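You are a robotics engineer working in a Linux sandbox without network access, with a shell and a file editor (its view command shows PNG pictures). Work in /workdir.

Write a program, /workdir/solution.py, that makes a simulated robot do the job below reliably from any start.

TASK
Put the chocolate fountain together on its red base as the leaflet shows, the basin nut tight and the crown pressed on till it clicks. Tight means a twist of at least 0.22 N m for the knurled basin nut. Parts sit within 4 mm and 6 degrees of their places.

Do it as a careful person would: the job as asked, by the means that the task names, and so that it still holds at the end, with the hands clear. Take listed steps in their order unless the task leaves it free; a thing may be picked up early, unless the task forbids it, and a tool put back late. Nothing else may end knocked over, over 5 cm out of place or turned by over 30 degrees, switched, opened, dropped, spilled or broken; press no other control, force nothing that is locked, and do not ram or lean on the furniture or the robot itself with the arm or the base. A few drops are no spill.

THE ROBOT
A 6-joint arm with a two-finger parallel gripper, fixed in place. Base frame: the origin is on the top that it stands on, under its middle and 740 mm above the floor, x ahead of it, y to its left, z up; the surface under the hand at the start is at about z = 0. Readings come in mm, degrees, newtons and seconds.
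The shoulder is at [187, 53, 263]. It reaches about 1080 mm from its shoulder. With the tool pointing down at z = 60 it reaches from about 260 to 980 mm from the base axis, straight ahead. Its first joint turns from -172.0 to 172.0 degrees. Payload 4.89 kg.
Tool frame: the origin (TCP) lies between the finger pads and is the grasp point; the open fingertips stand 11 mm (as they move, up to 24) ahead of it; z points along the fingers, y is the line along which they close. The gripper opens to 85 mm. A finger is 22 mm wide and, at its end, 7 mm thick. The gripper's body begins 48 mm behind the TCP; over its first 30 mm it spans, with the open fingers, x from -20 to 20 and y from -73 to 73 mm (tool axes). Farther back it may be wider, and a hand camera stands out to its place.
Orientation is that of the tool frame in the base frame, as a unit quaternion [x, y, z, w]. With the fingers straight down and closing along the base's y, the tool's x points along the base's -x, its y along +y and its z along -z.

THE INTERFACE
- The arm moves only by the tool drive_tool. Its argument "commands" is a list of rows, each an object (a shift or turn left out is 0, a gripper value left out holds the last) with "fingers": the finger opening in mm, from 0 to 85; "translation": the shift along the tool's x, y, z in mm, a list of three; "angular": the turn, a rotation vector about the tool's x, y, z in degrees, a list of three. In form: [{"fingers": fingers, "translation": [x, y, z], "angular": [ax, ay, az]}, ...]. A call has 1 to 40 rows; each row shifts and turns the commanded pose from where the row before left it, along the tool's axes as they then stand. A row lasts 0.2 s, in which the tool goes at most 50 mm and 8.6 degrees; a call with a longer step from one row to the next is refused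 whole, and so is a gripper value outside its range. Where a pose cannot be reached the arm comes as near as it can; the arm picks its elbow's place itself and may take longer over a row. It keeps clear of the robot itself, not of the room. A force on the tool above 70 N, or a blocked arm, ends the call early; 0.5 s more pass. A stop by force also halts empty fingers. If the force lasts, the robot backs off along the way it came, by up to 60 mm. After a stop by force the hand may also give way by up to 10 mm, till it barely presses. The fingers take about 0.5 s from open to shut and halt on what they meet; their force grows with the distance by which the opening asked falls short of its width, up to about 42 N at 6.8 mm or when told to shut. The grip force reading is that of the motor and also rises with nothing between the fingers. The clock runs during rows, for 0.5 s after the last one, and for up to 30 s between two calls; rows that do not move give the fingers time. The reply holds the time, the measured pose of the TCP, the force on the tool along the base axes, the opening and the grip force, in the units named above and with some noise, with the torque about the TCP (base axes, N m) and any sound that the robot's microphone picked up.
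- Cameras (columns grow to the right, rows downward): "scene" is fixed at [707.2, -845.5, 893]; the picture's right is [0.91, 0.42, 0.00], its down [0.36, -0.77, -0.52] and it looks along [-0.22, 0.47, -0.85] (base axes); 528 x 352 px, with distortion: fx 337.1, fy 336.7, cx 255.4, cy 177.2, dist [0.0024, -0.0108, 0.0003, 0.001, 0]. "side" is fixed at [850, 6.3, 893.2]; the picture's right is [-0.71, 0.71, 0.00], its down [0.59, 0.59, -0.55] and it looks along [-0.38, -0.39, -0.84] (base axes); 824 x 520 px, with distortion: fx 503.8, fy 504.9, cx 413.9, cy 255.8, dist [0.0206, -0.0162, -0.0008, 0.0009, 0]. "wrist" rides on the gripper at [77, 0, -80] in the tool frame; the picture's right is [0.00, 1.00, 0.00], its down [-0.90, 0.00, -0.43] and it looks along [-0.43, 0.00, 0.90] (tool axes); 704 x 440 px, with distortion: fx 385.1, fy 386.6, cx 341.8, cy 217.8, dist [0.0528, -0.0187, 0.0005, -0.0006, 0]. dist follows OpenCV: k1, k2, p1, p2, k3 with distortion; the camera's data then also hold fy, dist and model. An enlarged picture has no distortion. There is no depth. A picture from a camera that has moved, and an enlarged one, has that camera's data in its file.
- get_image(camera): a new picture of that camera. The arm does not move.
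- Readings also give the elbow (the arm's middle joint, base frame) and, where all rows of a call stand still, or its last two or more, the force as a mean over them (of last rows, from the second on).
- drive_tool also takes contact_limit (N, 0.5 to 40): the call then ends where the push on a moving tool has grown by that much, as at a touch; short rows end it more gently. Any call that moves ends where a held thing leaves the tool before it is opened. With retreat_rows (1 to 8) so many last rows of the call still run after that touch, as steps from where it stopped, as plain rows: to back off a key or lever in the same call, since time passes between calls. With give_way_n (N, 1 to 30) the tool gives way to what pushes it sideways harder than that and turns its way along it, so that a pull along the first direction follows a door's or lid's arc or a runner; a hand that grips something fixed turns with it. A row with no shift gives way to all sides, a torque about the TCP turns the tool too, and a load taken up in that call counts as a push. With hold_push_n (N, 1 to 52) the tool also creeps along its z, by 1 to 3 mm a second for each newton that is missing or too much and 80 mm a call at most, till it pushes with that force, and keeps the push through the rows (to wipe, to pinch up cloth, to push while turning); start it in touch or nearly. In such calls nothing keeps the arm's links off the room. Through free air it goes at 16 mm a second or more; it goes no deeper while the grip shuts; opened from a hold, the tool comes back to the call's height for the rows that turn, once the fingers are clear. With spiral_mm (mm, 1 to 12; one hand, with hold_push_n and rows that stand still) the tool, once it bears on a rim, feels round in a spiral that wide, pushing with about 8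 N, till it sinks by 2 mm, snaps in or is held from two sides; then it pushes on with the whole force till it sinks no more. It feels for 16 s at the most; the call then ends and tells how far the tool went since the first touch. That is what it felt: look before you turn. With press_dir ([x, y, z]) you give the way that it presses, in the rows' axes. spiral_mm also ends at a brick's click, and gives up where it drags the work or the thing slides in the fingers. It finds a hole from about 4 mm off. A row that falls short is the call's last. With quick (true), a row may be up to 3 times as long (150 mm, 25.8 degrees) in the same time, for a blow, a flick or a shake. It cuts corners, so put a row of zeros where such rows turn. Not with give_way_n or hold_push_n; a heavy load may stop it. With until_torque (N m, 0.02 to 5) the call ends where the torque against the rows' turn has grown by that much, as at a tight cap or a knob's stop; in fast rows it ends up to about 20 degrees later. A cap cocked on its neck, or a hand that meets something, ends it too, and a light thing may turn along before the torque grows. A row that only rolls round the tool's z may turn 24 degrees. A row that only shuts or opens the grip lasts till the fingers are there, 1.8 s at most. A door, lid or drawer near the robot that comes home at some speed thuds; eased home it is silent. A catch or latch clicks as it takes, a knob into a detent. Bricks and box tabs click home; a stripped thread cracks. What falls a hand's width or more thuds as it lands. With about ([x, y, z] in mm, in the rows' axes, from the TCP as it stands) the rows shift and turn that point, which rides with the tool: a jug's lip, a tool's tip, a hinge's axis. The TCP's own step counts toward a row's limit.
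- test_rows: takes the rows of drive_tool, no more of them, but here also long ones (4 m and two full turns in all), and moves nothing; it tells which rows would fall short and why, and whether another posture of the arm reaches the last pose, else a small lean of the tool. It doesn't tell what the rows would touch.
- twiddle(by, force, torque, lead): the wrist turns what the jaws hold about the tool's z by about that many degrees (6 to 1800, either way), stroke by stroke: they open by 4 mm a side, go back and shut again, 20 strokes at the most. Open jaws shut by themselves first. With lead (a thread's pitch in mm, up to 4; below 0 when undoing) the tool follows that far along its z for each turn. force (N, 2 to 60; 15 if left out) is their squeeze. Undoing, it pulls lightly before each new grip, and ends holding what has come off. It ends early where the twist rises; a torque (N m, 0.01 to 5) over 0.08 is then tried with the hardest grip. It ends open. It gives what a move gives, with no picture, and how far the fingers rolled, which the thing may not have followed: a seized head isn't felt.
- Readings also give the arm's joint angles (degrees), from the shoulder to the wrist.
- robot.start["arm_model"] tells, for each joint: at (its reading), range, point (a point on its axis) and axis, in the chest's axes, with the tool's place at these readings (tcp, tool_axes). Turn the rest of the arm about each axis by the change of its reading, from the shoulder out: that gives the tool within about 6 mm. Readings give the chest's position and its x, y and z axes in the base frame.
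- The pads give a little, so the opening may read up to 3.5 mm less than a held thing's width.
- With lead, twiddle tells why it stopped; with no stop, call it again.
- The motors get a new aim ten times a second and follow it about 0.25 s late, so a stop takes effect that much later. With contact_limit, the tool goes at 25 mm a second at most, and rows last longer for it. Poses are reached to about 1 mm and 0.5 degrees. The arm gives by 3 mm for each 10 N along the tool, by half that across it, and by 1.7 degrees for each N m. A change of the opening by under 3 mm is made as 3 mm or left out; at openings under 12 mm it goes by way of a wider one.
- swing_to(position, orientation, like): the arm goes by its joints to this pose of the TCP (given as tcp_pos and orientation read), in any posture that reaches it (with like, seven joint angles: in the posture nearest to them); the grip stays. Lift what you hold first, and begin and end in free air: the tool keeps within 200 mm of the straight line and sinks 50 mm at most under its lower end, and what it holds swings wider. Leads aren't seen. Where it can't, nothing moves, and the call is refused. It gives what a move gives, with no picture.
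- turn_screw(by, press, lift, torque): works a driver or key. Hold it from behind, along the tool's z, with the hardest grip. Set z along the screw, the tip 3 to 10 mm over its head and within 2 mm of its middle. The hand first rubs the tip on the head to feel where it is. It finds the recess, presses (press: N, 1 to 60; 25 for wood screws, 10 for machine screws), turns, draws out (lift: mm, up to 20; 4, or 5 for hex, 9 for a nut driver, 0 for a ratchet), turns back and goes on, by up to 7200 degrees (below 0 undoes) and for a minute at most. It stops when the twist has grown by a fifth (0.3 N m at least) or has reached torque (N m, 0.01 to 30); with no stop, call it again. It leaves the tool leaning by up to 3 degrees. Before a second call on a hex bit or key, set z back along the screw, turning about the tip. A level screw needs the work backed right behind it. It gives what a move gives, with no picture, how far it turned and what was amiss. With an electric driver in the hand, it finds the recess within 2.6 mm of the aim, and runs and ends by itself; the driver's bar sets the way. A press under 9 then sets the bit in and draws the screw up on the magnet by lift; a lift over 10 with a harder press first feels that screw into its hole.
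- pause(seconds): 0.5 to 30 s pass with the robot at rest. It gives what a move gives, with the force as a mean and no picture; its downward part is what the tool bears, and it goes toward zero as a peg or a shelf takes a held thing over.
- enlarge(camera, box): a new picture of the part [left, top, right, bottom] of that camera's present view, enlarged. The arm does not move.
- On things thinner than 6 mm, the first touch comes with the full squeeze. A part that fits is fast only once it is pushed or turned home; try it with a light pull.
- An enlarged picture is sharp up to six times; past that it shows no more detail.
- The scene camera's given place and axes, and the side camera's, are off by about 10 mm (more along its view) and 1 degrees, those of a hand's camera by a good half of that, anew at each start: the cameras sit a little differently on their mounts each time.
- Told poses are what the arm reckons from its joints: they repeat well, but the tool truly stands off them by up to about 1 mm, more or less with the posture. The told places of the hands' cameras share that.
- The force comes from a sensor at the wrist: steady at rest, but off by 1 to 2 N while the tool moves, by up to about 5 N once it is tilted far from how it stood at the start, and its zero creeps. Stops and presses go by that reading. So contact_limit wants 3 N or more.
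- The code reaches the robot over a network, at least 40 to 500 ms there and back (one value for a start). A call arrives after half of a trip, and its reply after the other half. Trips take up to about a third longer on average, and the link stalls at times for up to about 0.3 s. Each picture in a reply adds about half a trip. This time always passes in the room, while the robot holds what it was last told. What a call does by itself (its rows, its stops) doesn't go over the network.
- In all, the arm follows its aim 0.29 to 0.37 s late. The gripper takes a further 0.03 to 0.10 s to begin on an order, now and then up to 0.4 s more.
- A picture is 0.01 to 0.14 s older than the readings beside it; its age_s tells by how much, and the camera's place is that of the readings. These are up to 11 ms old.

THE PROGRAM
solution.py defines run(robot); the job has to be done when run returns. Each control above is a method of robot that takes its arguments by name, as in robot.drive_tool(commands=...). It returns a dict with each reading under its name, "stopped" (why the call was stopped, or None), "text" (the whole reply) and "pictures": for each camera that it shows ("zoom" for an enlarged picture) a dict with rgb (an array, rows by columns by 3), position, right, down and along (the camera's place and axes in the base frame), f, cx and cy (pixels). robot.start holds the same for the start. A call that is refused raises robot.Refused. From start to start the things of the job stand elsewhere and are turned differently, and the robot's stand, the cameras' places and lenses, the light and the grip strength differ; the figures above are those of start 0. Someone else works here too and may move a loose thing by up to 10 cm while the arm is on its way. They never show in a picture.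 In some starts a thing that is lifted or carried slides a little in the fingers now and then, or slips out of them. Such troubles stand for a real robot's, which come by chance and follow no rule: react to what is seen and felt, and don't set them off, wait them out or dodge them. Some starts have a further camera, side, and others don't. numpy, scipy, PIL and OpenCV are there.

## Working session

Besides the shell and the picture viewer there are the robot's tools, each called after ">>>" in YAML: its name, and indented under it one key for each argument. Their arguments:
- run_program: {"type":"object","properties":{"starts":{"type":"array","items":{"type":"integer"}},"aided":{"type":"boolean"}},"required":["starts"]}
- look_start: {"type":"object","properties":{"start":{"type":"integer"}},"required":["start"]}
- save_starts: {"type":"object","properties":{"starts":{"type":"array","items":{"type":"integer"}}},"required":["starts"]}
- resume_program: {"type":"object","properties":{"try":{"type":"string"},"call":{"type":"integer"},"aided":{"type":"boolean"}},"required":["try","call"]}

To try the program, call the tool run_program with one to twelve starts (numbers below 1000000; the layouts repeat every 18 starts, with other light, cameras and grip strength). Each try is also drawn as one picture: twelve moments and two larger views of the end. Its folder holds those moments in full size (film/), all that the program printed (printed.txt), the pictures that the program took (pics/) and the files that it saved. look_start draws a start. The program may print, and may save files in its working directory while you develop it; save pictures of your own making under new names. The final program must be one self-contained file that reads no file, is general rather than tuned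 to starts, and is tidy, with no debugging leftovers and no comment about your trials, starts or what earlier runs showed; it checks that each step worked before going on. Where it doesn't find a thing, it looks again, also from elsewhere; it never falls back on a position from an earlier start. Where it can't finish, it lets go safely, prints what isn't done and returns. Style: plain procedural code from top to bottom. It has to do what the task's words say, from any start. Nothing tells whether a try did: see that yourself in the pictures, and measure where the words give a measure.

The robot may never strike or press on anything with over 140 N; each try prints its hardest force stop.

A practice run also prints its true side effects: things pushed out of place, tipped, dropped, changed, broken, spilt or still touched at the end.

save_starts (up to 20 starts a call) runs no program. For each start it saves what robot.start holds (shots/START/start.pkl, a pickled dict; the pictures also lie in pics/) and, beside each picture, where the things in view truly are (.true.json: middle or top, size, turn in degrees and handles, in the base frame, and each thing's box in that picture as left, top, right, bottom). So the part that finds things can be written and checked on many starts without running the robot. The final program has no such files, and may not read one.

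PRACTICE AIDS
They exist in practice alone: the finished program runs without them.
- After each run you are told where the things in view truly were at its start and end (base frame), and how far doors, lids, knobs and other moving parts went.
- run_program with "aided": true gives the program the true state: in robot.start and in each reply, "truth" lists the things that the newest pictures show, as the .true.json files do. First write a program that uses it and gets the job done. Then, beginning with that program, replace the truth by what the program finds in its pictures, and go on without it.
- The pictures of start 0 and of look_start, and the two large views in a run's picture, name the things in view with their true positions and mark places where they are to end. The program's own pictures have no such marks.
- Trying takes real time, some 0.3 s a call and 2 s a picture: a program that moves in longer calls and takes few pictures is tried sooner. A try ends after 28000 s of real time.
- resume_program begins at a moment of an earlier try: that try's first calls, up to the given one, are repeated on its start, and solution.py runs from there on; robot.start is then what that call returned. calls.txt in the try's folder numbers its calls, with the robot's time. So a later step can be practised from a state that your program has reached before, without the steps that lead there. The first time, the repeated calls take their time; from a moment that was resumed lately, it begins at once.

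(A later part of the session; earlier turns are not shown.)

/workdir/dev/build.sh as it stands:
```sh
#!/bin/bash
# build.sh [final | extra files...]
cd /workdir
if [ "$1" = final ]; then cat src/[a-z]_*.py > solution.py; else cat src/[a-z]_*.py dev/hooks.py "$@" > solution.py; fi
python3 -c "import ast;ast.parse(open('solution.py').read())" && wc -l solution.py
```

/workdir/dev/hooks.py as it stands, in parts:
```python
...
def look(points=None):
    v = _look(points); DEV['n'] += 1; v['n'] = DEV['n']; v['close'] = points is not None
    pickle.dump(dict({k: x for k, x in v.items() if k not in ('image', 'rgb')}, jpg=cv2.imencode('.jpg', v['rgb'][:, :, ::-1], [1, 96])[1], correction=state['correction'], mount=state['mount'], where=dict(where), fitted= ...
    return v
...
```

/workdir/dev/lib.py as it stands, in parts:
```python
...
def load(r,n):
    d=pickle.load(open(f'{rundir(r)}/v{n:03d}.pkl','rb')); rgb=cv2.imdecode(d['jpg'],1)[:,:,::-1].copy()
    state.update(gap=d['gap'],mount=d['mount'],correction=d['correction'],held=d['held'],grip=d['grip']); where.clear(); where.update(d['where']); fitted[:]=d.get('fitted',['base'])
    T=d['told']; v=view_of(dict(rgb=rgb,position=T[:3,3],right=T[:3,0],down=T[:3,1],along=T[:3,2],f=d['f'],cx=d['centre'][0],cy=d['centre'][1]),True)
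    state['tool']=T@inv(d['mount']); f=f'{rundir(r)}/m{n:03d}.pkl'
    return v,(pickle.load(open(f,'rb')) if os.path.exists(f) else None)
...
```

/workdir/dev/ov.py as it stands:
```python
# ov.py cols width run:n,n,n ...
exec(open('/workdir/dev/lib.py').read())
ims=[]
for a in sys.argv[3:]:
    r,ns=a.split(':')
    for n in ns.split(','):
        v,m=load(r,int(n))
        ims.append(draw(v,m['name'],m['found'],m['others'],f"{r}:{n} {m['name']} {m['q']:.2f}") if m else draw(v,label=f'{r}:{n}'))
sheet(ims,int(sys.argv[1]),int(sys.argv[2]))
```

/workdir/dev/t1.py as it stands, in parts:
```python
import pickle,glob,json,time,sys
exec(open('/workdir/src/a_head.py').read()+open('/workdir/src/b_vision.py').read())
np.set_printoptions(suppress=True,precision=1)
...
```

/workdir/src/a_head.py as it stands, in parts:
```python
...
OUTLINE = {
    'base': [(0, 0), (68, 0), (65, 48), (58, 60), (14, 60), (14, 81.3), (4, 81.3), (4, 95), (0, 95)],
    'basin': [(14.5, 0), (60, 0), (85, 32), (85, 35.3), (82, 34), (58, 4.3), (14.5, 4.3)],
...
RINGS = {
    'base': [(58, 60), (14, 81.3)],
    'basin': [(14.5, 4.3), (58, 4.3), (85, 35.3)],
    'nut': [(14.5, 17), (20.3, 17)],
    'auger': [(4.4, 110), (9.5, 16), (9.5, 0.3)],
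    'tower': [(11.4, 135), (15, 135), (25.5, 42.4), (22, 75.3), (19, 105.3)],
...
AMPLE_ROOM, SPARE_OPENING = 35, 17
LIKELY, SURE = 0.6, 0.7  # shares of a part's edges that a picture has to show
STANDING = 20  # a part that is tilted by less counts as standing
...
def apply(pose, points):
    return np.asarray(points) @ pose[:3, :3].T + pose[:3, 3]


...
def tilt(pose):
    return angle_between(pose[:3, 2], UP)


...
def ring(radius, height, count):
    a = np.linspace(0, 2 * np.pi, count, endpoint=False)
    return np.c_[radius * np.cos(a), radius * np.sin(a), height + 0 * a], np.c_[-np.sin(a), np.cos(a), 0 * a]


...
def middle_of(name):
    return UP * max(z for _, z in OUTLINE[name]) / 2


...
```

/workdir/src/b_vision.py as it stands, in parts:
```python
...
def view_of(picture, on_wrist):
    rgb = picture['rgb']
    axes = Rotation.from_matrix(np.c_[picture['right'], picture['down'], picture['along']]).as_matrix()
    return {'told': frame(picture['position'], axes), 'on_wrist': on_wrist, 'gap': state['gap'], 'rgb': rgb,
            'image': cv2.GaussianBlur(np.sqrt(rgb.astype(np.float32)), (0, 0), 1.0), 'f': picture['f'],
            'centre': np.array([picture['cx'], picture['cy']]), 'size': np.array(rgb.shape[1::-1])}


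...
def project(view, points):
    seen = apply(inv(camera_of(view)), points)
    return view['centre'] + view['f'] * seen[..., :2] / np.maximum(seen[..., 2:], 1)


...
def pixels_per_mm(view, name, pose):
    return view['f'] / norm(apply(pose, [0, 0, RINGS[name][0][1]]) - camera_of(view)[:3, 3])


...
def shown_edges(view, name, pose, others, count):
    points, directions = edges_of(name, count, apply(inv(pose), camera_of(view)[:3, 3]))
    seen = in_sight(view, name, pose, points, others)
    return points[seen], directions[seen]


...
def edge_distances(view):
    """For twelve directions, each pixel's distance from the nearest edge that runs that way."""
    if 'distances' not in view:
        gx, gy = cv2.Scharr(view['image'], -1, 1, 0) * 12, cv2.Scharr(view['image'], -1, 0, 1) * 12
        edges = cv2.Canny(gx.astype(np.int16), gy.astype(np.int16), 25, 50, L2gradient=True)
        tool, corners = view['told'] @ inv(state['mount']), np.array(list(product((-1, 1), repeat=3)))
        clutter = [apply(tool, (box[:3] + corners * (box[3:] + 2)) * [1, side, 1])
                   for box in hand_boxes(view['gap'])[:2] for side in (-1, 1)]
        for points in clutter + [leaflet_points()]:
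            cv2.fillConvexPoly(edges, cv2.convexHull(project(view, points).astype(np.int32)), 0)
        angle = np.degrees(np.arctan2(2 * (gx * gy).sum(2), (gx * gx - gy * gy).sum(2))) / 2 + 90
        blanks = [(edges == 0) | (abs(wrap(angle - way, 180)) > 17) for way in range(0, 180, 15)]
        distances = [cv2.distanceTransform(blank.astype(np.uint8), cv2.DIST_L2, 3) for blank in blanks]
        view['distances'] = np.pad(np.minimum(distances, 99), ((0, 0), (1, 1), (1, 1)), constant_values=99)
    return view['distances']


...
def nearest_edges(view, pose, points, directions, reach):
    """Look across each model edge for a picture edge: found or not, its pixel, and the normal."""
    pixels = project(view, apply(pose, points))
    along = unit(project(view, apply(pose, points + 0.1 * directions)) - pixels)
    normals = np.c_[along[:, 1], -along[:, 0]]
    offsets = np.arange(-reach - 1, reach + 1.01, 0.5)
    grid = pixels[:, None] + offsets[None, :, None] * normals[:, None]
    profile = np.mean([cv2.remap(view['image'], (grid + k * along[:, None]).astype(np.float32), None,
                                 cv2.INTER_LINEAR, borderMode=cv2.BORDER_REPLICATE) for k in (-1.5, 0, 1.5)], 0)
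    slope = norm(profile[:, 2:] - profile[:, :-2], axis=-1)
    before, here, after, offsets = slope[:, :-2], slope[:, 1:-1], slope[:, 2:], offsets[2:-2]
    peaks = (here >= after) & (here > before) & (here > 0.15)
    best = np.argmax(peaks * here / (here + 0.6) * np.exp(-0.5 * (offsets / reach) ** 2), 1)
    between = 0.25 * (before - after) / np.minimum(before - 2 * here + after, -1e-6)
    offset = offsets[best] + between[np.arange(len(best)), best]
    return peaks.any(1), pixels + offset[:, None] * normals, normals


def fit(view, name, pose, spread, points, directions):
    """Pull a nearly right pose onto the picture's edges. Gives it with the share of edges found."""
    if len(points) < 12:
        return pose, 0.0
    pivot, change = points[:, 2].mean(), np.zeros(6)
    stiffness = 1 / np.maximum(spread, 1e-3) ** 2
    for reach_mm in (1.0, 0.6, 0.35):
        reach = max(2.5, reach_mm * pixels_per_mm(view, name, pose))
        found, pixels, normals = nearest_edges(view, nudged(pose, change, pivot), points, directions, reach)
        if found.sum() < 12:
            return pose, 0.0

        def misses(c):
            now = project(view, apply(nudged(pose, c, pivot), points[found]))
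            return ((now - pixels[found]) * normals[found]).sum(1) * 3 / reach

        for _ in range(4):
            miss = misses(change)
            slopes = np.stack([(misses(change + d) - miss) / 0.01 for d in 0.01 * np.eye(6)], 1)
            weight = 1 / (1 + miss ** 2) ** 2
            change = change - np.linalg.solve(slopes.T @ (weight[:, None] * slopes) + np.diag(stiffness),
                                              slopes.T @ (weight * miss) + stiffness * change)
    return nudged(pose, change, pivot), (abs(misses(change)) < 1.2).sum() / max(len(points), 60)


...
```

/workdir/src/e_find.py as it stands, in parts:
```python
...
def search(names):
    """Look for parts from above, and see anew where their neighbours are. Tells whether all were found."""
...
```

```bash
cd /workdir; tail -22 runs/024_start41/log.txt | cut -c1-200; echo; grep -n 'crown' runs/024_start38/log.txt | cut -c1-200; python3 dev/ov.py 3 520 24.38:10,31,125,20,126,127
```

```text
 663.9  = take True
 663.9  line_up crown 0
 669.3   travel True [ 418. -419.  252.] room 25 j [ -64.   12.  106.  118.   90. -102.] gap 51.6
 670.5   v104 crown q 0.97 [ 418.4 -418.4  224.8] ax [-0.  -0.1] yaw 24 d [-0.4  0.2 -0.2] | true [419.0, -418.0] z [224.0, 246.0] tilt 0 yaw -76.0
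 670.5   v105 tower q 0.88 [ 393.9 -437.5   64.4] ax [ 0.2 -0.1] yaw 69 d [-0.6 -0.1  0. ] | true [395.0, -438.0] z [64.0, 199.0] tilt 0 yaw 59.0
 675.4   v106 crown q 0.93 [ 394.4 -437.6  204.6] ax [-0.  -0.1] yaw 24 d [-0.3  0.4 -0.3] | true [395.0, -438.0] z [204.0, 225.0] tilt 0 yaw -76.0
 675.4  = line_up True
 675.4  slide_on crown
 678.6   >> stopped in row 8: the force on the tool changed by as much as was asked; the commanded pose now lies on the ro {} [395.0, -438.6, 220.2] F [-0.2, 0.1, 0.7] gap 51.6
 678.6  = slide_on True
 682.5  snap_crown
 686.2   travel True [ 394. -438.  255.] room 19 j [ -67.   12.  106.  118.   90. -112.] gap 43.2
 686.2   v107 crown q 0.96 [ 394.5 -437.8  192.6] ax [ 0.1 -0.1] yaw 24 d [0.2 0.  0.1] | true [396.0, -438.0] z [192.0, 213.0] tilt 0 yaw -76.0
 691.0   >> stopped in row 5: the force on the tool changed by as much as was asked; the commanded pose now lies on the ro {} [394.4, -437.8, 235.5] F [-0.6, -0.5, 0.0] gap 43.2
 693.1   >>  {'heard': 'snap'} [395.0, -438.4, 233.7] F [-1.3, 2.5, 13.4] gap 44.8
 694.4   >> stopped in row 3: the held thing left the tool; the commanded pose is now the measured one {} [394.7, -438.3, 255.0] F [0.1, 0.5, -0.8] gap 43.2
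 694.4  = snap_crown True
 694.4  find_on_fountain crown
 697.5   travel True [ 331. -455.  342.] room 113 j [-80.   3. 103. 105.  78. -94.] gap 43.2
 697.5   v108 crown q 0.92 [ 394.4 -437.3  190.9] ax [ 0.1 -0.1] yaw 24 d [ 0.1  0.5 -1.7] | true [396.0, -438.0] z [191.0, 212.0] tilt 0 yaw -76.0
 697.5  = find_on_fountain True
 697.5 = fit_part True

13:  24.1 search ['basin', 'nut', 'auger', 'tower', 'large tier', 'medium tier', 'small tier', 'crown']
18:  29.3  v10 crown q 0.67 [ 404.6 -247.3    5.1] ax [-0. -0.] yaw -0 d [ 0.7 -0.5 -2.5] | true [405.0, -247.0] z [4.0, 25.0] tilt 0 yaw -168.0
25:  43.5  v17 crown q 0.15 [ 601.3 -697.5   -4.4] ax [0.6 0.1] yaw -0 d [ 3.3  2.3 -3.5] | true [405.0, -247.0] z [4.0, 25.0] tilt 0 yaw -168.0
39:  77.1  v31 crown q 0.62 [ 405.3 -247.3    5.3] ax [-0.2 -0.2] yaw -0 d [ 0.   0.1 -1.5] | true [405.0, -247.0] z [4.0, 25.0] tilt 0 yaw -168.0
40:  77.1  v32 crown q 0.26 [ 215.6 -295.3   -3.4] ax [0.1 0.1] yaw -0 d [-2.1 -4.4 -6.3] | true [405.0, -247.0] z [4.0, 25.0] tilt 0 yaw -168.0
43:  90.3  v35 crown q 0.97 [ 405.1 -247.4    4.1] ax [-0.1 -0.1] yaw 0 d [-0.2  0.4  1.3] | true [405.0, -247.0] z [4.0, 25.0] tilt 0 yaw -168.0
187: 494.5   v95 crown q 0.74 [ 404.7 -247.7    4.9] ax [-0.1  0. ] yaw 0 d [ 0.7 -0.6 -3.4] | true [405.0, -247.0] z [4.0, 25.0] tilt 0 yaw -168.0
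215: 543.4   v106 crown q 0.57 [ 404.6 -248.7    6.1] ax [ 0.2 -0.2] yaw 0 d [-0.1  0.6 -2.8] | true [405.0, -247.0] z [4.0, 25.0] tilt 0 yaw -168.0
216: 543.4   UNSEEN crown 0
263: 627.5 fit_part crown
264: 627.5  search ['crown']
266: 630.5   v124 crown q 0.96 [ 404.3 -247.4    4.3] ax [-0.  -0.1] yaw 0 d [0.3 0.2 0.7] | true [405.0, -247.0] z [4.0, 25.0] tilt 0 yaw -168.0
268: 630.5  take crown
270: 637.4   v125 crown q 0.61 [ 404.2 -247.9    5. ] ax [ 0.4 -0. ] yaw -0 d [-0.1 -0.5  0.7] | true [405.0, -247.0] z [4.0, 25.0] tilt 0 yaw -168.0
271: 642.3   v126 crown q 0.74 [ 404.4 -248.3    4.5] ax [-0.1  1.1] yaw 0 d [ 0.1 -0.4 -0.5] | true [405.0, -247.0] z [4.0, 25.0] tilt 0 yaw -168.0
272: 643.8   v127 crown q 0.74 [ 404.4 -248.3    4.3] ax [-0.2  1.1] yaw 0 d [ 0.1 -0.  -0.1] | true [405.0, -247.0] z [4.0, 25.0] tilt 0 yaw -168.0
273: 648.8   v128 crown q 0.79 [ 405.  -249.4   40.1] ax [-0.6  0.9] yaw 0 d [ 0.7 -0.9  0.1] | true [405.0, -249.0] z [39.0, 61.0] tilt 0 yaw -168.0
275: 648.8  line_up crown 0
277: 653.7   v129 crown q 0.85 [ 460.9 -350.9  223.9] ax [ 0.1 -0.1] yaw 17 d [-1.  -0.7  0.1] | true [461.0, -350.0] z [223.0, 245.0] tilt 1 yaw -151.0
279: 657.5   v131 crown q 0.76 [ 463.  -380.7  204.2] ax [ 0.3 -0.1] yaw 17 d [-0.5 -0.7 -0.1] | true [463.0, -380.0] z [203.0, 225.0] tilt 1 yaw -150.0
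281: 657.5  slide_on crown
284: 663.6  snap_crown
286: 667.8   v132 crown q 0.86 [ 463.3 -380.4  191.1] ax [0.1 0.1] yaw 17 d [ 0.   0.1 -0.5] | true [463.0, -380.0] z [191.0, 212.0] tilt 0 yaw -150.0
288: 673.5  = snap_crown True
289: 673.5  find_on_fountain crown
291: 676.2   v133 crown q 0.90 [ 463.2 -380.3  190.7] ax [0.  0.2] yaw 17 d [-0.   0.2 -0.6] | true [463.0, -380.0] z [191.0, 212.0] tilt 0 yaw -150.0
```

View /tmp/m.png

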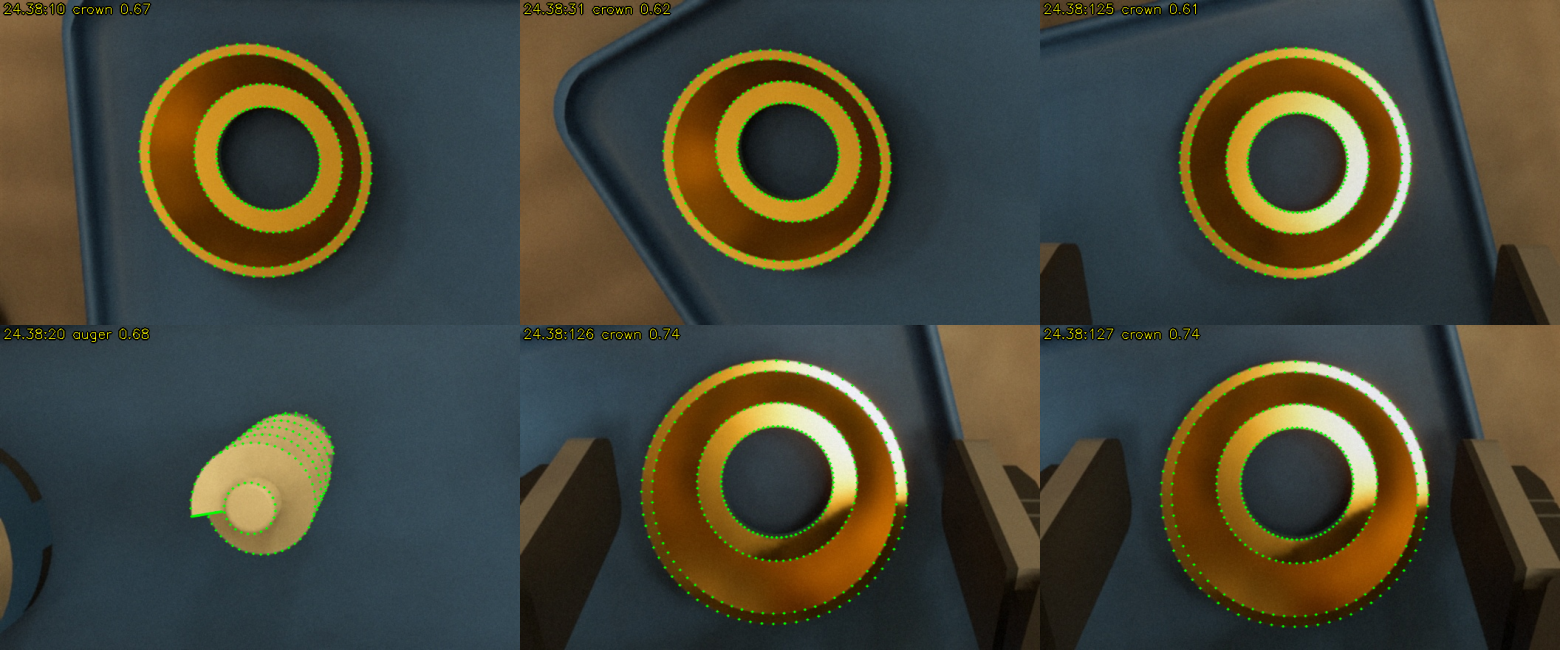

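```bash
cd /workdir; cat dev/reg.py; cat > dev/t12.py <<'E'
exec(open('/workdir/dev/lib.py').read())
for r,n in (('24.38',10),('24.38',31),('24.38',125),('24.38',35),('24.38',124),('24.41',80),('24.37',100)):
    v,m=load(r,n)
    if m is None: continue
    T=m['found']; name=m['name']; ppm=pixels_per_mm(v,name,T)
    for pw in (0.5,1,2.2):
        v['image']=cv2.GaussianBlur(16*(v['rgb'].astype(np.float32)/255)**pw,(0,0),1.0)
        out=[]
        for rr,z in RINGS[name]:
            p,d=ring(rr,z,72); f,px,nm=nearest_edges(v,T,p,d,4)
            e=((px-project(v,apply(T,p)))*nm).sum(1)[f]; out.append(f'{np.median(e):5.2f}±{e.std():.2f}')
        print(r,n,name,'ppm',round(ppm,1),'q',round(m['q'],2),'pw',pw,out)
E
python3 dev/t12.py
```

```text
# reg.py names runs...   re-fit saved close-ups, compare with the logged truth
exec(open('/workdir/dev/lib.py').read())
import re
names=sys.argv[1].split(','); Q={}
for r in sys.argv[2:]:
  for d in sorted(glob.glob(f'/workdir/runs/{int(r.split(".")[0]):03d}_start'+(r.split('.')[1] if '.' in r else '*'))):
    f=d+'/log.txt' if os.path.exists(d+'/log.txt') else d+'/printed.txt'; key=r.split('.')[0]+'.'+d.split('start')[1]
    for l in open(f):
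        m=re.search(r'v(\d+) ([a-z ]+) q ([\d.]+) .*true \[(.*?)\] z \[(.*?)\] tilt (\d+) yaw (\S+)$',l)
        if not m or not any(m.group(2).startswith(n) for n in names): continue
        v,mm=load(key,int(m.group(1)))
        if mm is None: continue
        t=time.time(); T,q=refine(v,mm['name'],mm['pose'],mm['spread'],mm['others'],mm['guesses']); t=time.time()-t
        xy=np.array(m.group(4).split(','),float); z=np.mean(np.array(m.group(5).split(','),float)); c=apply(T,middle_of(mm['name'])); e=c-np.r_[xy,z]
        ye=wrap(bearing(T[:3,0])-float(m.group(7))) if mm['name']=='auger' else 0
        Q.setdefault(mm['name'],[]).append((q,mm['q'],norm(e),ye,t))
        if q<.68 or norm(e)>3 or abs(ye)>4: print(key,m.group(1),mm['name'],'q',round(q,2),'was',round(mm['q'],2),'err',e.round(1),'yaw',round(ye),'tilt',round(tilt(T),1),m.group(6),flush=True)
for k,v in Q.items():
    v=np.array(v); print(k,len(v),'q pct',np.percentile(v[:,0],[5,25,50]),'was',np.percentile(v[:,1],[5,25,50]),'err',np.percentile(v[:,2],[50,95]),'yaw',np.percentile(v[:,3],[5,50,95]),'t',v[:,4].mean().round(2))
24.38 10 crown ppm 5.5 q 0.67 pw 0.5 [' 1.02±0.22', '-0.10±0.14', ' 1.11±0.20', '-0.25±0.19']
24.38 10 crown ppm 5.5 q 0.67 pw 1 [' 0.82±0.15', ' 0.13±0.13', ' 0.89±0.20', '-0.02±0.19']
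24.38 10 crown ppm 5.5 q 0.67 pw 2.2 [' 0.30±0.11', ' 0.47±0.12', ' 0.55±0.18', ' 0.44±0.18']
24.38 31 crown ppm 5.6 q 0.62 pw 0.5 [' 1.04±0.16', '-0.11±0.13', ' 1.16±0.17', '-0.30±0.22']
24.38 31 crown ppm 5.6 q 0.62 pw 1 [' 0.83±0.13', ' 0.10±0.11', ' 0.90±0.15', '-0.07±0.21']
24.38 31 crown ppm 5.6 q 0.62 pw 2.2 [' 0.29±0.11', ' 0.45±0.11', ' 0.57±0.18', ' 0.45±0.17']
24.38 125 crown ppm 5.7 q 0.61 pw 0.5 [' 1.09±0.37', '-0.28±0.18', ' 1.36±0.26', '-0.04±0.16']
24.38 125 crown ppm 5.7 q 0.61 pw 1 [' 0.87±0.33', ' 0.06±0.24', ' 1.08±0.18', ' 0.15±0.16']
24.38 125 crown ppm 5.7 q 0.61 pw 2.2 [' 0.34±0.31', ' 0.49±0.28', ' 0.75±0.14', ' 0.61±0.15']
24.38 35 crown ppm 5.4 q 0.97 pw 0.5 [' 0.61±0.26', '-0.30±0.18', ' 0.37±0.49', '-0.59±0.54']
24.38 35 crown ppm 5.4 q 0.97 pw 1 [' 0.43±0.22', '-0.12±0.16', ' 0.13±0.39', '-0.49±0.18']
24.38 35 crown ppm 5.4 q 0.97 pw 2.2 ['-0.05±0.19', ' 0.11±0.22', '-0.07±0.53', '-0.18±0.22']
24.38 124 crown ppm 5.6 q 0.96 pw 0.5 [' 0.80±0.18', '-0.17±0.15', ' 0.59±0.30', '-0.51±0.16']
24.38 124 crown ppm 5.6 q 0.96 pw 1 [' 0.55±0.16', ' 0.03±0.13', ' 0.38±0.28', '-0.33±0.15']
24.38 124 crown ppm 5.6 q 0.96 pw 2.2 [' 0.07±0.12', ' 0.26±0.12', ' 0.18±0.24', ' 0.10±0.19']
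24.41 80 crown ppm 5.5 q 0.64 pw 0.5 [' 0.99±0.21', '-0.26±0.17', ' 1.49±0.15', '-0.07±0.16']
24.41 80 crown ppm 5.5 q 0.64 pw 1 [' 0.87±0.19', ' 0.00±0.17', ' 1.25±0.15', ' 0.04±0.17']
24.41 80 crown ppm 5.5 q 0.64 pw 2.2 [' 0.61±0.18', ' 0.27±0.18', ' 0.97±0.17', ' 0.24±0.18']
24.37 100 medium tier ppm 5.0 q 0.9 pw 0.5 ['-0.07±0.69', '-0.20±1.30', ' 0.01±0.62']
24.37 100 medium tier ppm 5.0 q 0.9 pw 1 ['-0.08±0.69', '-0.15±1.22', '-0.04±0.69']
24.37 100 medium tier ppm 5.0 q 0.9 pw 2.2 ['-0.16±0.64', '-0.08±1.15', '-0.17±0.80']
```

```bash
cd /workdir; cat > dev/t13.py <<'E'
exec(open('/workdir/dev/lib.py').read())
import re, inspect
src=open('/workdir/src/b_vision.py').read()
def grab(n): return re.search(r'^def '+n+r'\(.*?(?=^def |\Z)',src,re.S|re.M).group(0)
ne=grab('nearest_edges'); ft=grab('fit')
lin=ne.replace("view['image']","view['linear']").replace("slope = norm(profile[:, 2:] - profile[:, :-2], axis=-1)","slope = norm((profile[:, 2:] - profile[:, :-2]) * 0.25 / (profile.mean(1, keepdims=True) + 4) ** 0.75, axis=-1)")
V={}
for k,(a,b) in {'old':(ne,ft),'tol':(ne,ft.replace('< 1.2','< 1.8')),'lin':(lin,ft),'lin1.5':(lin,ft.replace('< 1.2','< 1.5'))}.items():
    g=dict(globals()); exec(a+b,g); V[k]=g['fit']
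R=[]
for r in sys.argv[2:]:
  for d in sorted(glob.glob(f'/workdir/runs/{int(r):03d}_start*')):
    key=r+'.'+d.split('start')[1]
    for l in open(d+'/log.txt'):
        m=re.search(r'v(\d+) ([a-z ]+) q ([\d.]+) .*true \[(.*?)\] z \[(.*?)\] tilt (\d+) yaw (\S+)$',l)
        if not m: continue
        v,mm=load(key,int(m.group(1)))
        if mm is None: continue
        v['linear']=cv2.GaussianBlur(v['rgb'].astype(np.float32)**2,(0,0),1.0)
        name=mm['name']; xy=np.array(m.group(4).split(','),float); z=np.mean(np.array(m.group(5).split(','),float))
        s=mm['spread']; spread=np.array([s[0],s[0],s[1],s[2],s[2],30*(name=='auger')],float)
        e=shown_edges(v,name,mm['found'],mm['others'],72); row=[]
        for k,f in V.items():
            T,q=f(v,name,mm['found'],spread,*e); row.append((q,*(apply(T,middle_of(name))-np.r_[xy,z]),tilt(T)-float(m.group(6))))
        R.append((key,int(m.group(1)),name,float(m.group(6)),np.array(row)))
pickle.dump((list(V),R),open(sys.argv[1],'wb'))
E
(python3 dev/t13.py /tmp/qa.pkl 24 &  python3 dev/t13.py /tmp/qb.pkl 23 21 20; wait) 2>&1 | tail; cat > dev/t14.py <<'E'
import pickle,numpy as np
np.set_printoptions(suppress=True,precision=2,linewidth=200)
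K,R=pickle.load(open('/tmp/qa.pkl','rb')); R+=pickle.load(open('/tmp/qb.pkl','rb'))[1]
for name in sorted({r[2] for r in R}):
    A=np.array([r[4] for r in R if r[2]==name]); err=np.linalg.norm(A[:,0,1:3],axis=1)+ (0 if name=='base' else abs(A[:,0,3])/2)
    t=A[(err<4)&(abs(A[:,0,4])<8)]; f=A[err>12]
    print(name,len(t),len(f))
    for i,k in enumerate(K): print('   ',f'{k:7s}','true',np.percentile(t[:,i,0],[0,2,10,50]),'false',np.percentile(f[:,i,0],[50,90,97,100]) if len(f) else '','zerr',t[:,i,3].mean().round(2),t[:,i,3].std().round(2),'tilt',abs(t[:,i,4]).mean().round(2))
E
python3 dev/t14.py
```

```text
auger 247 55
    old     true [0.65 0.74 0.78 0.86] false [0.29 0.4  0.57 0.68] zerr -0.05 0.77 tilt 0.19
    tol     true [0.76 0.8  0.84 0.92] false [0.37 0.46 0.64 0.84] zerr -0.05 0.77 tilt 0.19
    lin     true [0.65 0.74 0.77 0.85] false [0.26 0.38 0.56 0.73] zerr -0.26 0.58 tilt 0.18
    lin1.5  true [0.73 0.78 0.81 0.88] false [0.29 0.41 0.58 0.77] zerr -0.26 0.58 tilt 0.18
base 61 12
    old     true [0.48 0.63 0.72 0.86] false [0.46 0.76 0.8  0.81] zerr 0.35 5.61 tilt 0.05
    tol     true [0.48 0.71 0.82 0.9 ] false [0.56 0.87 0.9  0.91] zerr 0.35 5.61 tilt 0.05
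    lin     true [0.47 0.62 0.75 0.83] false [0.44 0.72 0.73 0.74] zerr 0.35 5.63 tilt 0.05
    lin1.5  true [0.47 0.68 0.78 0.86] false [0.48 0.77 0.78 0.78] zerr 0.35 5.63 tilt 0.05
basin 252 46
    old     true [0.44 0.57 0.8  0.91] false [0.19 0.34 0.49 0.52] zerr 0.05 0.53 tilt 0.17
    tol     true [0.58 0.63 0.85 0.93] false [0.23 0.39 0.51 0.56] zerr 0.05 0.53 tilt 0.17
    lin     true [0.47 0.57 0.77 0.89] false [0.17 0.33 0.43 0.44] zerr -0.02 0.45 tilt 0.17
    lin1.5  true [0.52 0.61 0.79 0.91] false [0.19 0.39 0.44 0.46] zerr -0.02 0.45 tilt 0.17
crown 270 10
    old     true [0.55 0.67 0.85 0.95] false [0.15 0.29 0.42 0.47] zerr 0.27 0.39 tilt 0.17
    tol     true [0.57 0.87 0.93 0.98] false [0.18 0.39 0.53 0.59] zerr 0.27 0.39 tilt 0.17
    lin     true [0.57 0.9  0.92 0.98] false [0.15 0.3  0.4  0.45] zerr 0.2 0.25 tilt 0.14
    lin1.5  true [0.57 0.91 0.93 0.98] false [0.16 0.34 0.46 0.5 ] zerr 0.2 0.25 tilt 0.14
large tier 203 47
    old     true [0.67 0.76 0.9  0.97] false [0.57 0.78 0.84 0.88] zerr 0.56 0.31 tilt 0.18
    tol     true [0.72 0.87 0.92 0.98] false [0.67 0.8  0.86 0.89] zerr 0.56 0.31 tilt 0.18
    lin     true [0.63 0.79 0.91 0.98] false [0.52 0.76 0.8  0.87] zerr 0.68 0.35 tilt 0.2
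    lin1.5  true [0.69 0.86 0.91 0.98] false [0.56 0.79 0.81 0.88] zerr 0.68 0.35 tilt 0.2
medium tier 209 3
    old     true [0.65 0.8  0.87 0.97] false [0.24 0.39 0.41 0.43] zerr 0.75 0.38 tilt 0.18
    tol     true [0.8  0.85 0.91 0.98] false [0.27 0.43 0.46 0.47] zerr 0.75 0.38 tilt 0.18
    lin     true [0.62 0.82 0.88 0.96] false [0.25 0.38 0.4  0.41] zerr 0.82 0.39 tilt 0.19
    lin1.5  true [0.65 0.84 0.89 0.98] false [0.26 0.39 0.41 0.42] zerr 0.82 0.39 tilt 0.19
nut 387 39
    old     true [0.59 0.73 0.82 0.93] false [0.27 0.36 0.4  0.4 ] zerr -0.15 0.42 tilt 0.16
    tol     true [0.7  0.78 0.85 0.95] false [0.36 0.45 0.48 0.49] zerr -0.15 0.42 tilt 0.16
    lin     true [0.64 0.7  0.79 0.92] false [0.22 0.29 0.37 0.38] zerr -0.05 0.35 tilt 0.16
    lin1.5  true [0.65 0.71 0.8  0.93] false [0.25 0.32 0.39 0.44] zerr -0.05 0.35 tilt 0.16
small tier 251 36
    old     true [0.3  0.84 0.91 0.98] false [0.27 0.66 0.66 0.92] zerr 0.72 0.36 tilt 0.21
    tol     true [0.38 0.89 0.93 0.99] false [0.34 0.66 0.69 0.92] zerr 0.72 0.36 tilt 0.21
    lin     true [0.28 0.86 0.93 0.98] false [0.27 0.66 0.66 0.92] zerr 0.68 0.33 tilt 0.22
    lin1.5  true [0.33 0.88 0.94 0.99] false [0.29 0.66 0.67 0.92] zerr 0.68 0.33 tilt 0.22
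tower 357 291
    old     true [0.68 0.72 0.82 0.94] false [0.23 0.4  0.52 0.72] zerr 0.34 0.32 tilt 0.22
    tol     true [0.71 0.75 0.85 0.96] false [0.29 0.5  0.58 0.83] zerr 0.34 0.32 tilt 0.22
    lin     true [0.67 0.71 0.82 0.95] false [0.22 0.38 0.53 0.74] zerr 0.4 0.31 tilt 0.18
    lin1.5  true [0.7  0.73 0.84 0.96] false [0.25 0.41 0.55 0.77] zerr 0.4 0.31 tilt 0.18
```

```bash
cd /workdir; python3 - <<'E'
import re
p='src/b_vision.py'; s=open(p).read()
s=s.replace("""            'image': cv2.GaussianBlur(np.sqrt(rgb.astype(np.float32)), (0, 0), 1.0), 'f': picture['f'],""","""            'light': cv2.GaussianBlur(rgb.astype(np.float32) ** 2, (0, 0), 1.0), 'f': picture['f'],""")
s=s.replace("""        gx, gy = cv2.Scharr(view['image'], -1, 1, 0) * 12, cv2.Scharr(view['image'], -1, 0, 1) * 12
""","""        image = cv2.GaussianBlur(np.sqrt(view['rgb'].astype(np.float32)), (0, 0), 1.0)
        gx, gy = cv2.Scharr(image, -1, 1, 0) * 12, cv2.Scharr(image, -1, 0, 1) * 12
""")
s=s.replace("cv2.remap(view['image'], (grid","cv2.remap(view['light'], (grid")
s=s.replace("slope = norm(profile[:, 2:] - profile[:, :-2], axis=-1)","slope = norm((profile[:, 2:] - profile[:, :-2]) / (profile.mean(1, keepdims=True) + 4) ** 0.75, axis=-1) / 4")
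s=s.replace("(abs(misses(change)) < 1.2).sum()","(abs(misses(change)) < 1.5).sum()")
open(p,'w').write(s)
p='dev/hooks.py'; s=open(p).read(); s=s.replace("('image', 'rgb')","('light', 'rgb')"); open(p,'w').write(s)
E
grep -n "'image'" src/*.py; awk 'length>120' src/*.py
cat > dev/t15.py <<'E'
import pickle,numpy as np
np.set_printoptions(suppress=True,precision=2,linewidth=200)
K,R=pickle.load(open('/tmp/qa.pkl','rb')); R+=pickle.load(open('/tmp/qb.pkl','rb'))[1]
for r in R:
    A=r[4]; err=np.linalg.norm(A[0,1:3])+(0 if r[2]=='base' else abs(A[0,3])/2)
    if err<4 and abs(A[0,4])<8 and A[3,0]<.73: print('low ',r[:4],A[:,0],A[3,1:])
    if err>12 and A[3,0]>.6 and r[2]!='large tier': print('high',r[:4],A[:,0],A[3,1:])
E
python3 dev/t15.py
```

```text
low  ('24.37', 69, 'nut', 0.0) [0.7  0.78 0.68 0.72] [0.96 0.75 0.09 0.02]
high ('24.38', 2, 'base', 0.0) [0.81 0.91 0.73 0.77] [  1.49 -59.68  -0.71   0.  ]
high ('24.38', 3, 'base', 0.0) [0.73 0.88 0.68 0.72] [ -4.17 -65.73  -1.2    0.  ]
high ('24.38', 4, 'base', 0.0) [0.76 0.84 0.69 0.76] [  1.2  -76.58  -0.61   0.  ]
low  ('24.38', 20, 'auger', 0.0) [0.68 0.78 0.7  0.73] [-0.12 -0.68 -0.54  0.1 ]
low  ('24.38', 53, 'basin', 2.0) [0.72 0.76 0.71 0.72] [-0.7  -0.85  0.32  0.25]
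low  ('24.38', 71, 'nut', 0.0) [0.69 0.77 0.64 0.66] [ 0.12 -0.82 -0.4   0.3 ]
low  ('24.38', 89, 'nut', 0.0) [0.67 0.72 0.65 0.65] [-0.34 -1.   -1.13  0.01]
low  ('24.38', 111, 'tower', 0.0) [0.68 0.74 0.69 0.71] [ 0.1  -0.14  0.34  0.08]
low  ('24.39', 61, 'nut', 0.0) [0.73 0.78 0.67 0.67] [ 0.42  0.38 -1.06  0.18]
low  ('24.40', 17, 'auger', 0.0) [0.69 0.76 0.68 0.73] [-0.59  0.44 -0.56  0.02]
low  ('24.40', 87, 'nut', 0.0) [0.73 0.79 0.7  0.71] [-0.31  1.26 -0.81  0.15]
low  ('24.41', 62, 'nut', 0.0) [0.77 0.82 0.7  0.72] [-1.48 -0.02 -0.72  0.  ]
low  ('24.47', 85, 'nut', 0.0) [0.7  0.77 0.65 0.65] [ 0.75  0.37 -0.76  0.24]
low  ('24.48', 88, 'tower', 0.0) [0.72 0.75 0.7  0.73] [ 0.64 -0.64  0.26  0.29]
low  ('23.24', 50, 'nut', 0.0) [0.82 0.84 0.7  0.7 ] [-0.18  0.61  0.35  0.12]
low  ('23.24', 134, 'crown', 0.0) [0.57 0.57 0.57 0.57] [-0.5   0.76  0.54  0.19]
low  ('23.24', 136, 'large tier', 153.0) [0.67 0.72 0.69 0.72] [-0.82  0.21  0.4   0.15]
low  ('23.24', 147, 'large tier', 154.0) [0.69 0.76 0.63 0.69] [-1.3  -1.3  -1.27  0.69]
high ('23.25', 130, 'tower', 96.0) [0.55 0.61 0.6  0.66] [ 40.96  65.08 188.3   83.04]
low  ('23.25', 133, 'tower', 96.0) [0.72 0.76 0.7  0.72] [ 0.86  0.13  0.72 -0.55]
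high ('23.25', 139, 'tower', 96.0) [0.72 0.83 0.71 0.75] [105.55  61.03 188.81  79.3 ]
high ('23.25', 201, 'tower', 96.0) [0.7  0.81 0.74 0.77] [ 88.14  64.43 189.95  70.36]
high ('23.25', 211, 'tower', 96.0) [0.64 0.69 0.61 0.66] [136.1   36.52 188.51  82.53]
low  ('23.25', 271, 'tower', 96.0) [0.72 0.75 0.7  0.73] [ 1.15 -0.21  0.89 -0.46]
high ('23.25', 283, 'tower', 96.0) [0.56 0.65 0.55 0.62] [ 42.68  65.84 188.31  81.6 ]
high ('23.25', 309, 'tower', 96.0) [0.51 0.63 0.55 0.62] [ 43.71  65.25 188.15  80.31]
low  ('23.25', 310, 'tower', 96.0) [0.68 0.73 0.67 0.7 ] [ 0.5  -0.18 -0.06 -1.08]
high ('23.25', 317, 'tower', 96.0) [0.66 0.74 0.62 0.64] [108.46  60.87 188.57  81.68]
low  ('23.25', 378, 'tower', 96.0) [0.73 0.77 0.72 0.73] [ 0.88 -0.58  0.41 -0.79]
low  ('21.20', 44, 'nut', 0.0) [0.59 0.7  0.68 0.71] [-0.53  0.39 -0.11  0.15]
low  ('21.20', 86, 'tower', 0.0) [0.7  0.71 0.7  0.71] [0.3  0.11 0.59 0.13]
low  ('21.20', 96, 'medium tier', 1.0) [0.65 0.8  0.62 0.65] [-0.4   0.21  2.02 -1.  ]
high ('21.20', 105, 'small tier', 180.0) [0.92 0.92 0.92 0.92] [ -82.8  -270.97   23.34  -72.2 ]
low  ('21.20', 114, 'small tier', 171.0) [0.3  0.38 0.28 0.33] [-1.84 -3.19 -0.86  1.96]
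high ('21.20', 118, 'small tier', 12.0) [0.62 0.62 0.63 0.63] [  24.97 -219.37   23.57   49.48]
high ('21.20', 119, 'small tier', 12.0) [0.66 0.66 0.66 0.66] [  4.68  92.45   8.55 102.95]
high ('21.20', 120, 'small tier', 12.0) [0.64 0.65 0.59 0.6 ] [   5.03 -332.31    7.54  102.9 ]
high ('21.20', 124, 'small tier', 12.0) [0.66 0.67 0.66 0.66] [  9.05 100.91   9.67  98.73]
high ('21.21', 66, 'auger', 90.0) [0.68 0.84 0.73 0.77] [ 16.1  152.1  115.07  70.16]
high ('21.21', 90, 'auger', 90.0) [0.68 0.72 0.69 0.71] [-21.33   2.95   0.62   0.23]
low  ('21.21', 128, 'basin', 0.0) [0.62 0.66 0.63 0.65] [0.83 0.96 0.6  0.  ]
high ('21.21', 151, 'small tier', 24.0) [0.66 0.66 0.66 0.66] [-174.93 -102.24   -4.05  106.65]
high ('21.21', 152, 'small tier', 24.0) [0.66 0.66 0.66 0.67] [-170.73 -141.71   -5.9   106.65]
high ('21.21', 154, 'small tier', 24.0) [0.55 0.66 0.55 0.62] [-148.99 -184.42   -3.33  105.45]
low  ('20.22', 5, 'base', 0.0) [0.62 0.7  0.61 0.67] [ 3.5   1.88 -9.32  0.  ]
low  ('20.22', 31, 'base', 0.0) [0.48 0.48 0.47 0.47] [-0.68  0.06 -0.34  0.  ]
low  ('20.22', 34, 'base', 0.0) [0.7  0.74 0.67 0.72] [-0.36 -0.47 -0.1   0.  ]
low  ('20.22', 90, 'nut', 0.0) [0.73 0.77 0.7  0.7 ] [ 0.38  0.61 -0.89  0.12]
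low  ('20.22', 133, 'basin', 0.0) [0.51 0.62 0.57 0.61] [ 1.22  0.25 -0.66  0.  ]
low  ('20.22', 135, 'basin', 0.0) [0.44 0.58 0.47 0.52] [ 1.68  0.53 -1.54  0.  ]
low  ('20.22', 153, 'basin', 0.0) [0.51 0.58 0.53 0.58] [ 0.9   0.58 -1.82  0.  ]
low  ('20.30', 49, 'nut', 0.0) [0.79 0.84 0.73 0.73] [ 0.27  0.21 -0.28  0.1 ]
low  ('20.30', 107, 'tower', 0.0) [0.72 0.72 0.71 0.71] [-1.15  0.56  0.34  0.11]
low  ('20.30', 137, 'basin', 0.0) [0.57 0.6  0.52 0.57] [ 0.45  1.2  -0.56  0.  ]
low  ('20.30', 138, 'basin', 0.0) [0.61 0.75 0.65 0.71] [ 0.46  1.18 -0.51  0.  ]
low  ('20.31', 66, 'nut', 0.0) [0.75 0.79 0.71 0.71] [-0.47  0.44 -0.32  0.15]
low  ('20.31', 84, 'basin', 0.0) [0.73 0.73 0.71 0.71] [-0.52  0.19 -0.8   0.  ]
low  ('20.31', 128, 'basin', 0.0) [0.52 0.58 0.55 0.58] [-1.06 -0.42  0.72  0.  ]
low  ('20.31', 147, 'basin', 0.0) [0.66 0.68 0.66 0.67] [-0.69  0.14  0.35  0.  ]
high ('20.35', 2, 'base', 0.0) [0.68 0.81 0.64 0.68] [47.99 41.82  6.89  0.  ]
high ('20.35', 3, 'base', 0.0) [0.76 0.81 0.74 0.78] [46.44 40.87  7.18  0.  ]
high ('20.35', 4, 'base', 0.0) [0.72 0.85 0.65 0.67] [45.11 37.7   7.09  0.  ]
low  ('20.35', 131, 'basin', 0.0) [0.7  0.73 0.65 0.7 ] [ 0.84  0.67 -0.69  0.  ]
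low  ('20.35', 147, 'basin', 0.0) [0.53 0.6  0.53 0.58] [ 0.83  1.02 -1.91  0.  ]
low  ('20.35', 148, 'basin', 0.0) [0.65 0.75 0.62 0.72] [ 0.49  0.99 -1.36  0.  ]
```

```bash
cd /workdir; python3 dev/ov.py 3 520 24.38:71,89,111 24.47:85 24.39:61 24.48:88; grep -h -B3 'v89 \|v71 \|v111 ' runs/024_start38/log.txt | cut -c1-120
```

```text
 390.1  = screw_nut True
 390.1  find_on_fountain nut
 391.9   travel True [ 399. -365.  217.] room 100 j [-67.   4. 124. 136.  81. -53.] gap 58.9
 391.9   v71 nut q 0.79 [ 463.3 -380.9   63.3] ax [ 0.  -0.1] yaw 0 d [ 0.   0.4 -1. ] | true [463.0, -380.0] z [64.0, 8
--
 462.0  line_up tower 0
 468.1   travel True [ 489. -394.  350.] room 25 j [-56.  12.  92. 104.  90. -28.] gap 31.6
 469.1   v88 tower q 0.89 [ 490.6 -395.4  215.6] ax [0.2 0.5] yaw -28 d [-0.3 -0.5  0.1] | true [491.0, -394.0] z [215.0
 469.1   v89 nut q 0.74 [ 462.6 -381.    63.1] ax [ 0. -0.] yaw 77 d [-0.  -0.1 -1.2] | true [463.0, -380.0] z [64.0, 81
--
 560.4  line_up medium tier 0
 565.6   travel True [ 468. -376.  267.] room 25 j [-43.  20.  97. 107. 123. -71.] gap 44.9
 566.6   v110 medium tier q 0.92 [ 464.1 -381.3  224.7] ax [ 0.1 -0. ] yaw -13 d [-0.5 -0.3  0. ] | true [464.0, -381.0]
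 566.6   v111 tower q 0.69 [ 463.  -380.1   64.3] ax [ 0.1 -0. ] yaw 77 d [ 0.2  0.1 -0.1] | true [463.0, -380.0] z [64.
```

View /tmp/m.png

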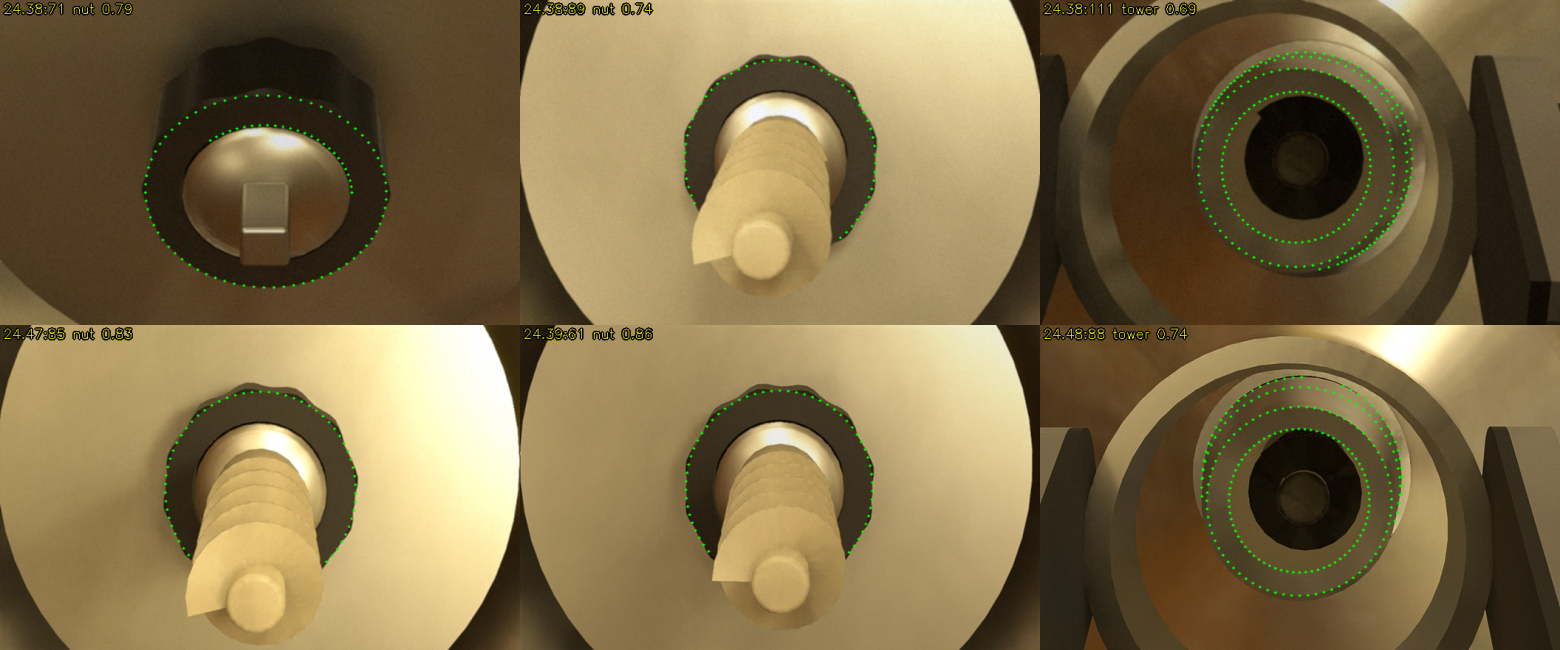

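```bash
cd /workdir; sed -i "s/(14, 60), (14, 81.3), (4, 81.3), (4, 95)/(14, 60), (14, 79), (4, 79), (4, 95)/; s/^LIKELY, SURE = 0.6, 0.7 /LIKELY, SURE = 0.55, 0.7 /" src/a_head.py; grep -n "LIKELY, SURE\|'base': \[(0" src/a_head.py; python3 dev/reg.py nut,base 24.38 24.47 24.39 | tail -20; dev/build.sh
```

```text
21:    'base': [(0, 0), (68, 0), (65, 48), (58, 60), (14, 60), (14, 79), (4, 79), (4, 95), (0, 95)],
80:LIKELY, SURE = 0.55, 0.7  # shares of a part's edges that a picture has to show
24.38 11 nut q 0.29 was 0.29 err [ 23.  390.4  -3.3] yaw 0 tilt 0.1 0
24.38 12 nut q 0.32 was 0.35 err [187.9 406.1   6.5] yaw 0 tilt 0.5 0
24.38 49 base q 0.18 was 0.14 err [  6.2 -59.9  -2.5] yaw 0 tilt 0.3 0
24.38 71 nut q 0.65 was 0.79 err [ 0.2 -0.9 -0.3] yaw 0 tilt 1.3 0
24.47 2 base q 0.76 was 0.82 err [-0.4  2.3  7.1] yaw 0 tilt 0.0 0
24.47 3 base q 0.88 was 0.88 err [-1.9  0.8  6.9] yaw 0 tilt 0.0 0
24.47 4 base q 0.82 was 0.82 err [ 0.3 -2.2  7.7] yaw 0 tilt 0.0 0
24.47 5 base q 0.81 was 0.77 err [-1.1 -1.   7.6] yaw 0 tilt 0.0 0
24.47 11 nut q 0.19 was 0.22 err [ 12.7 377.2  -4.2] yaw 0 tilt 0.1 0
24.47 12 nut q 0.27 was 0.29 err [ 15.4 381.8  -3.9] yaw 0 tilt 0.0 0
24.47 25 nut q 0.22 was 0.22 err [ 14.  380.3  -5. ] yaw 0 tilt 0.5 0
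24.47 26 nut q 0.29 was 0.23 err [ 15.6 382.   -3.4] yaw 0 tilt 0.1 0
24.47 29 nut q 0.27 was 0.28 err [ 16.7 380.8  -4.7] yaw 0 tilt 0.1 0
24.47 30 nut q 0.3 was 0.27 err [ 12.8 377.4  -4.6] yaw 0 tilt 0.4 0
24.39 2 base q 0.92 was 0.93 err [ 2.3  4.4 -2.6] yaw 0 tilt 0.0 0
24.39 3 base q 0.93 was 0.94 err [-1.9  4.9 -3.4] yaw 0 tilt 0.0 0
24.39 4 base q 0.76 was 0.73 err [-3.5 -1.4 -3. ] yaw 0 tilt 0.0 0
24.39 5 base q 0.85 was 0.73 err [-3.3  1.9 -2.8] yaw 0 tilt 0.0 0
base 17 q pct [0.17 0.76 0.82] was [0.14 0.74 0.82] err [ 7.24 78.79] yaw [0. 0. 0.] t 0.09
nut 59 q pct [0.27 0.83 0.9 ] was [0.27 0.81 0.9 ] err [  0.98 382.17] yaw [0. 0. 0.] t 0.06
1374 solution.py
```

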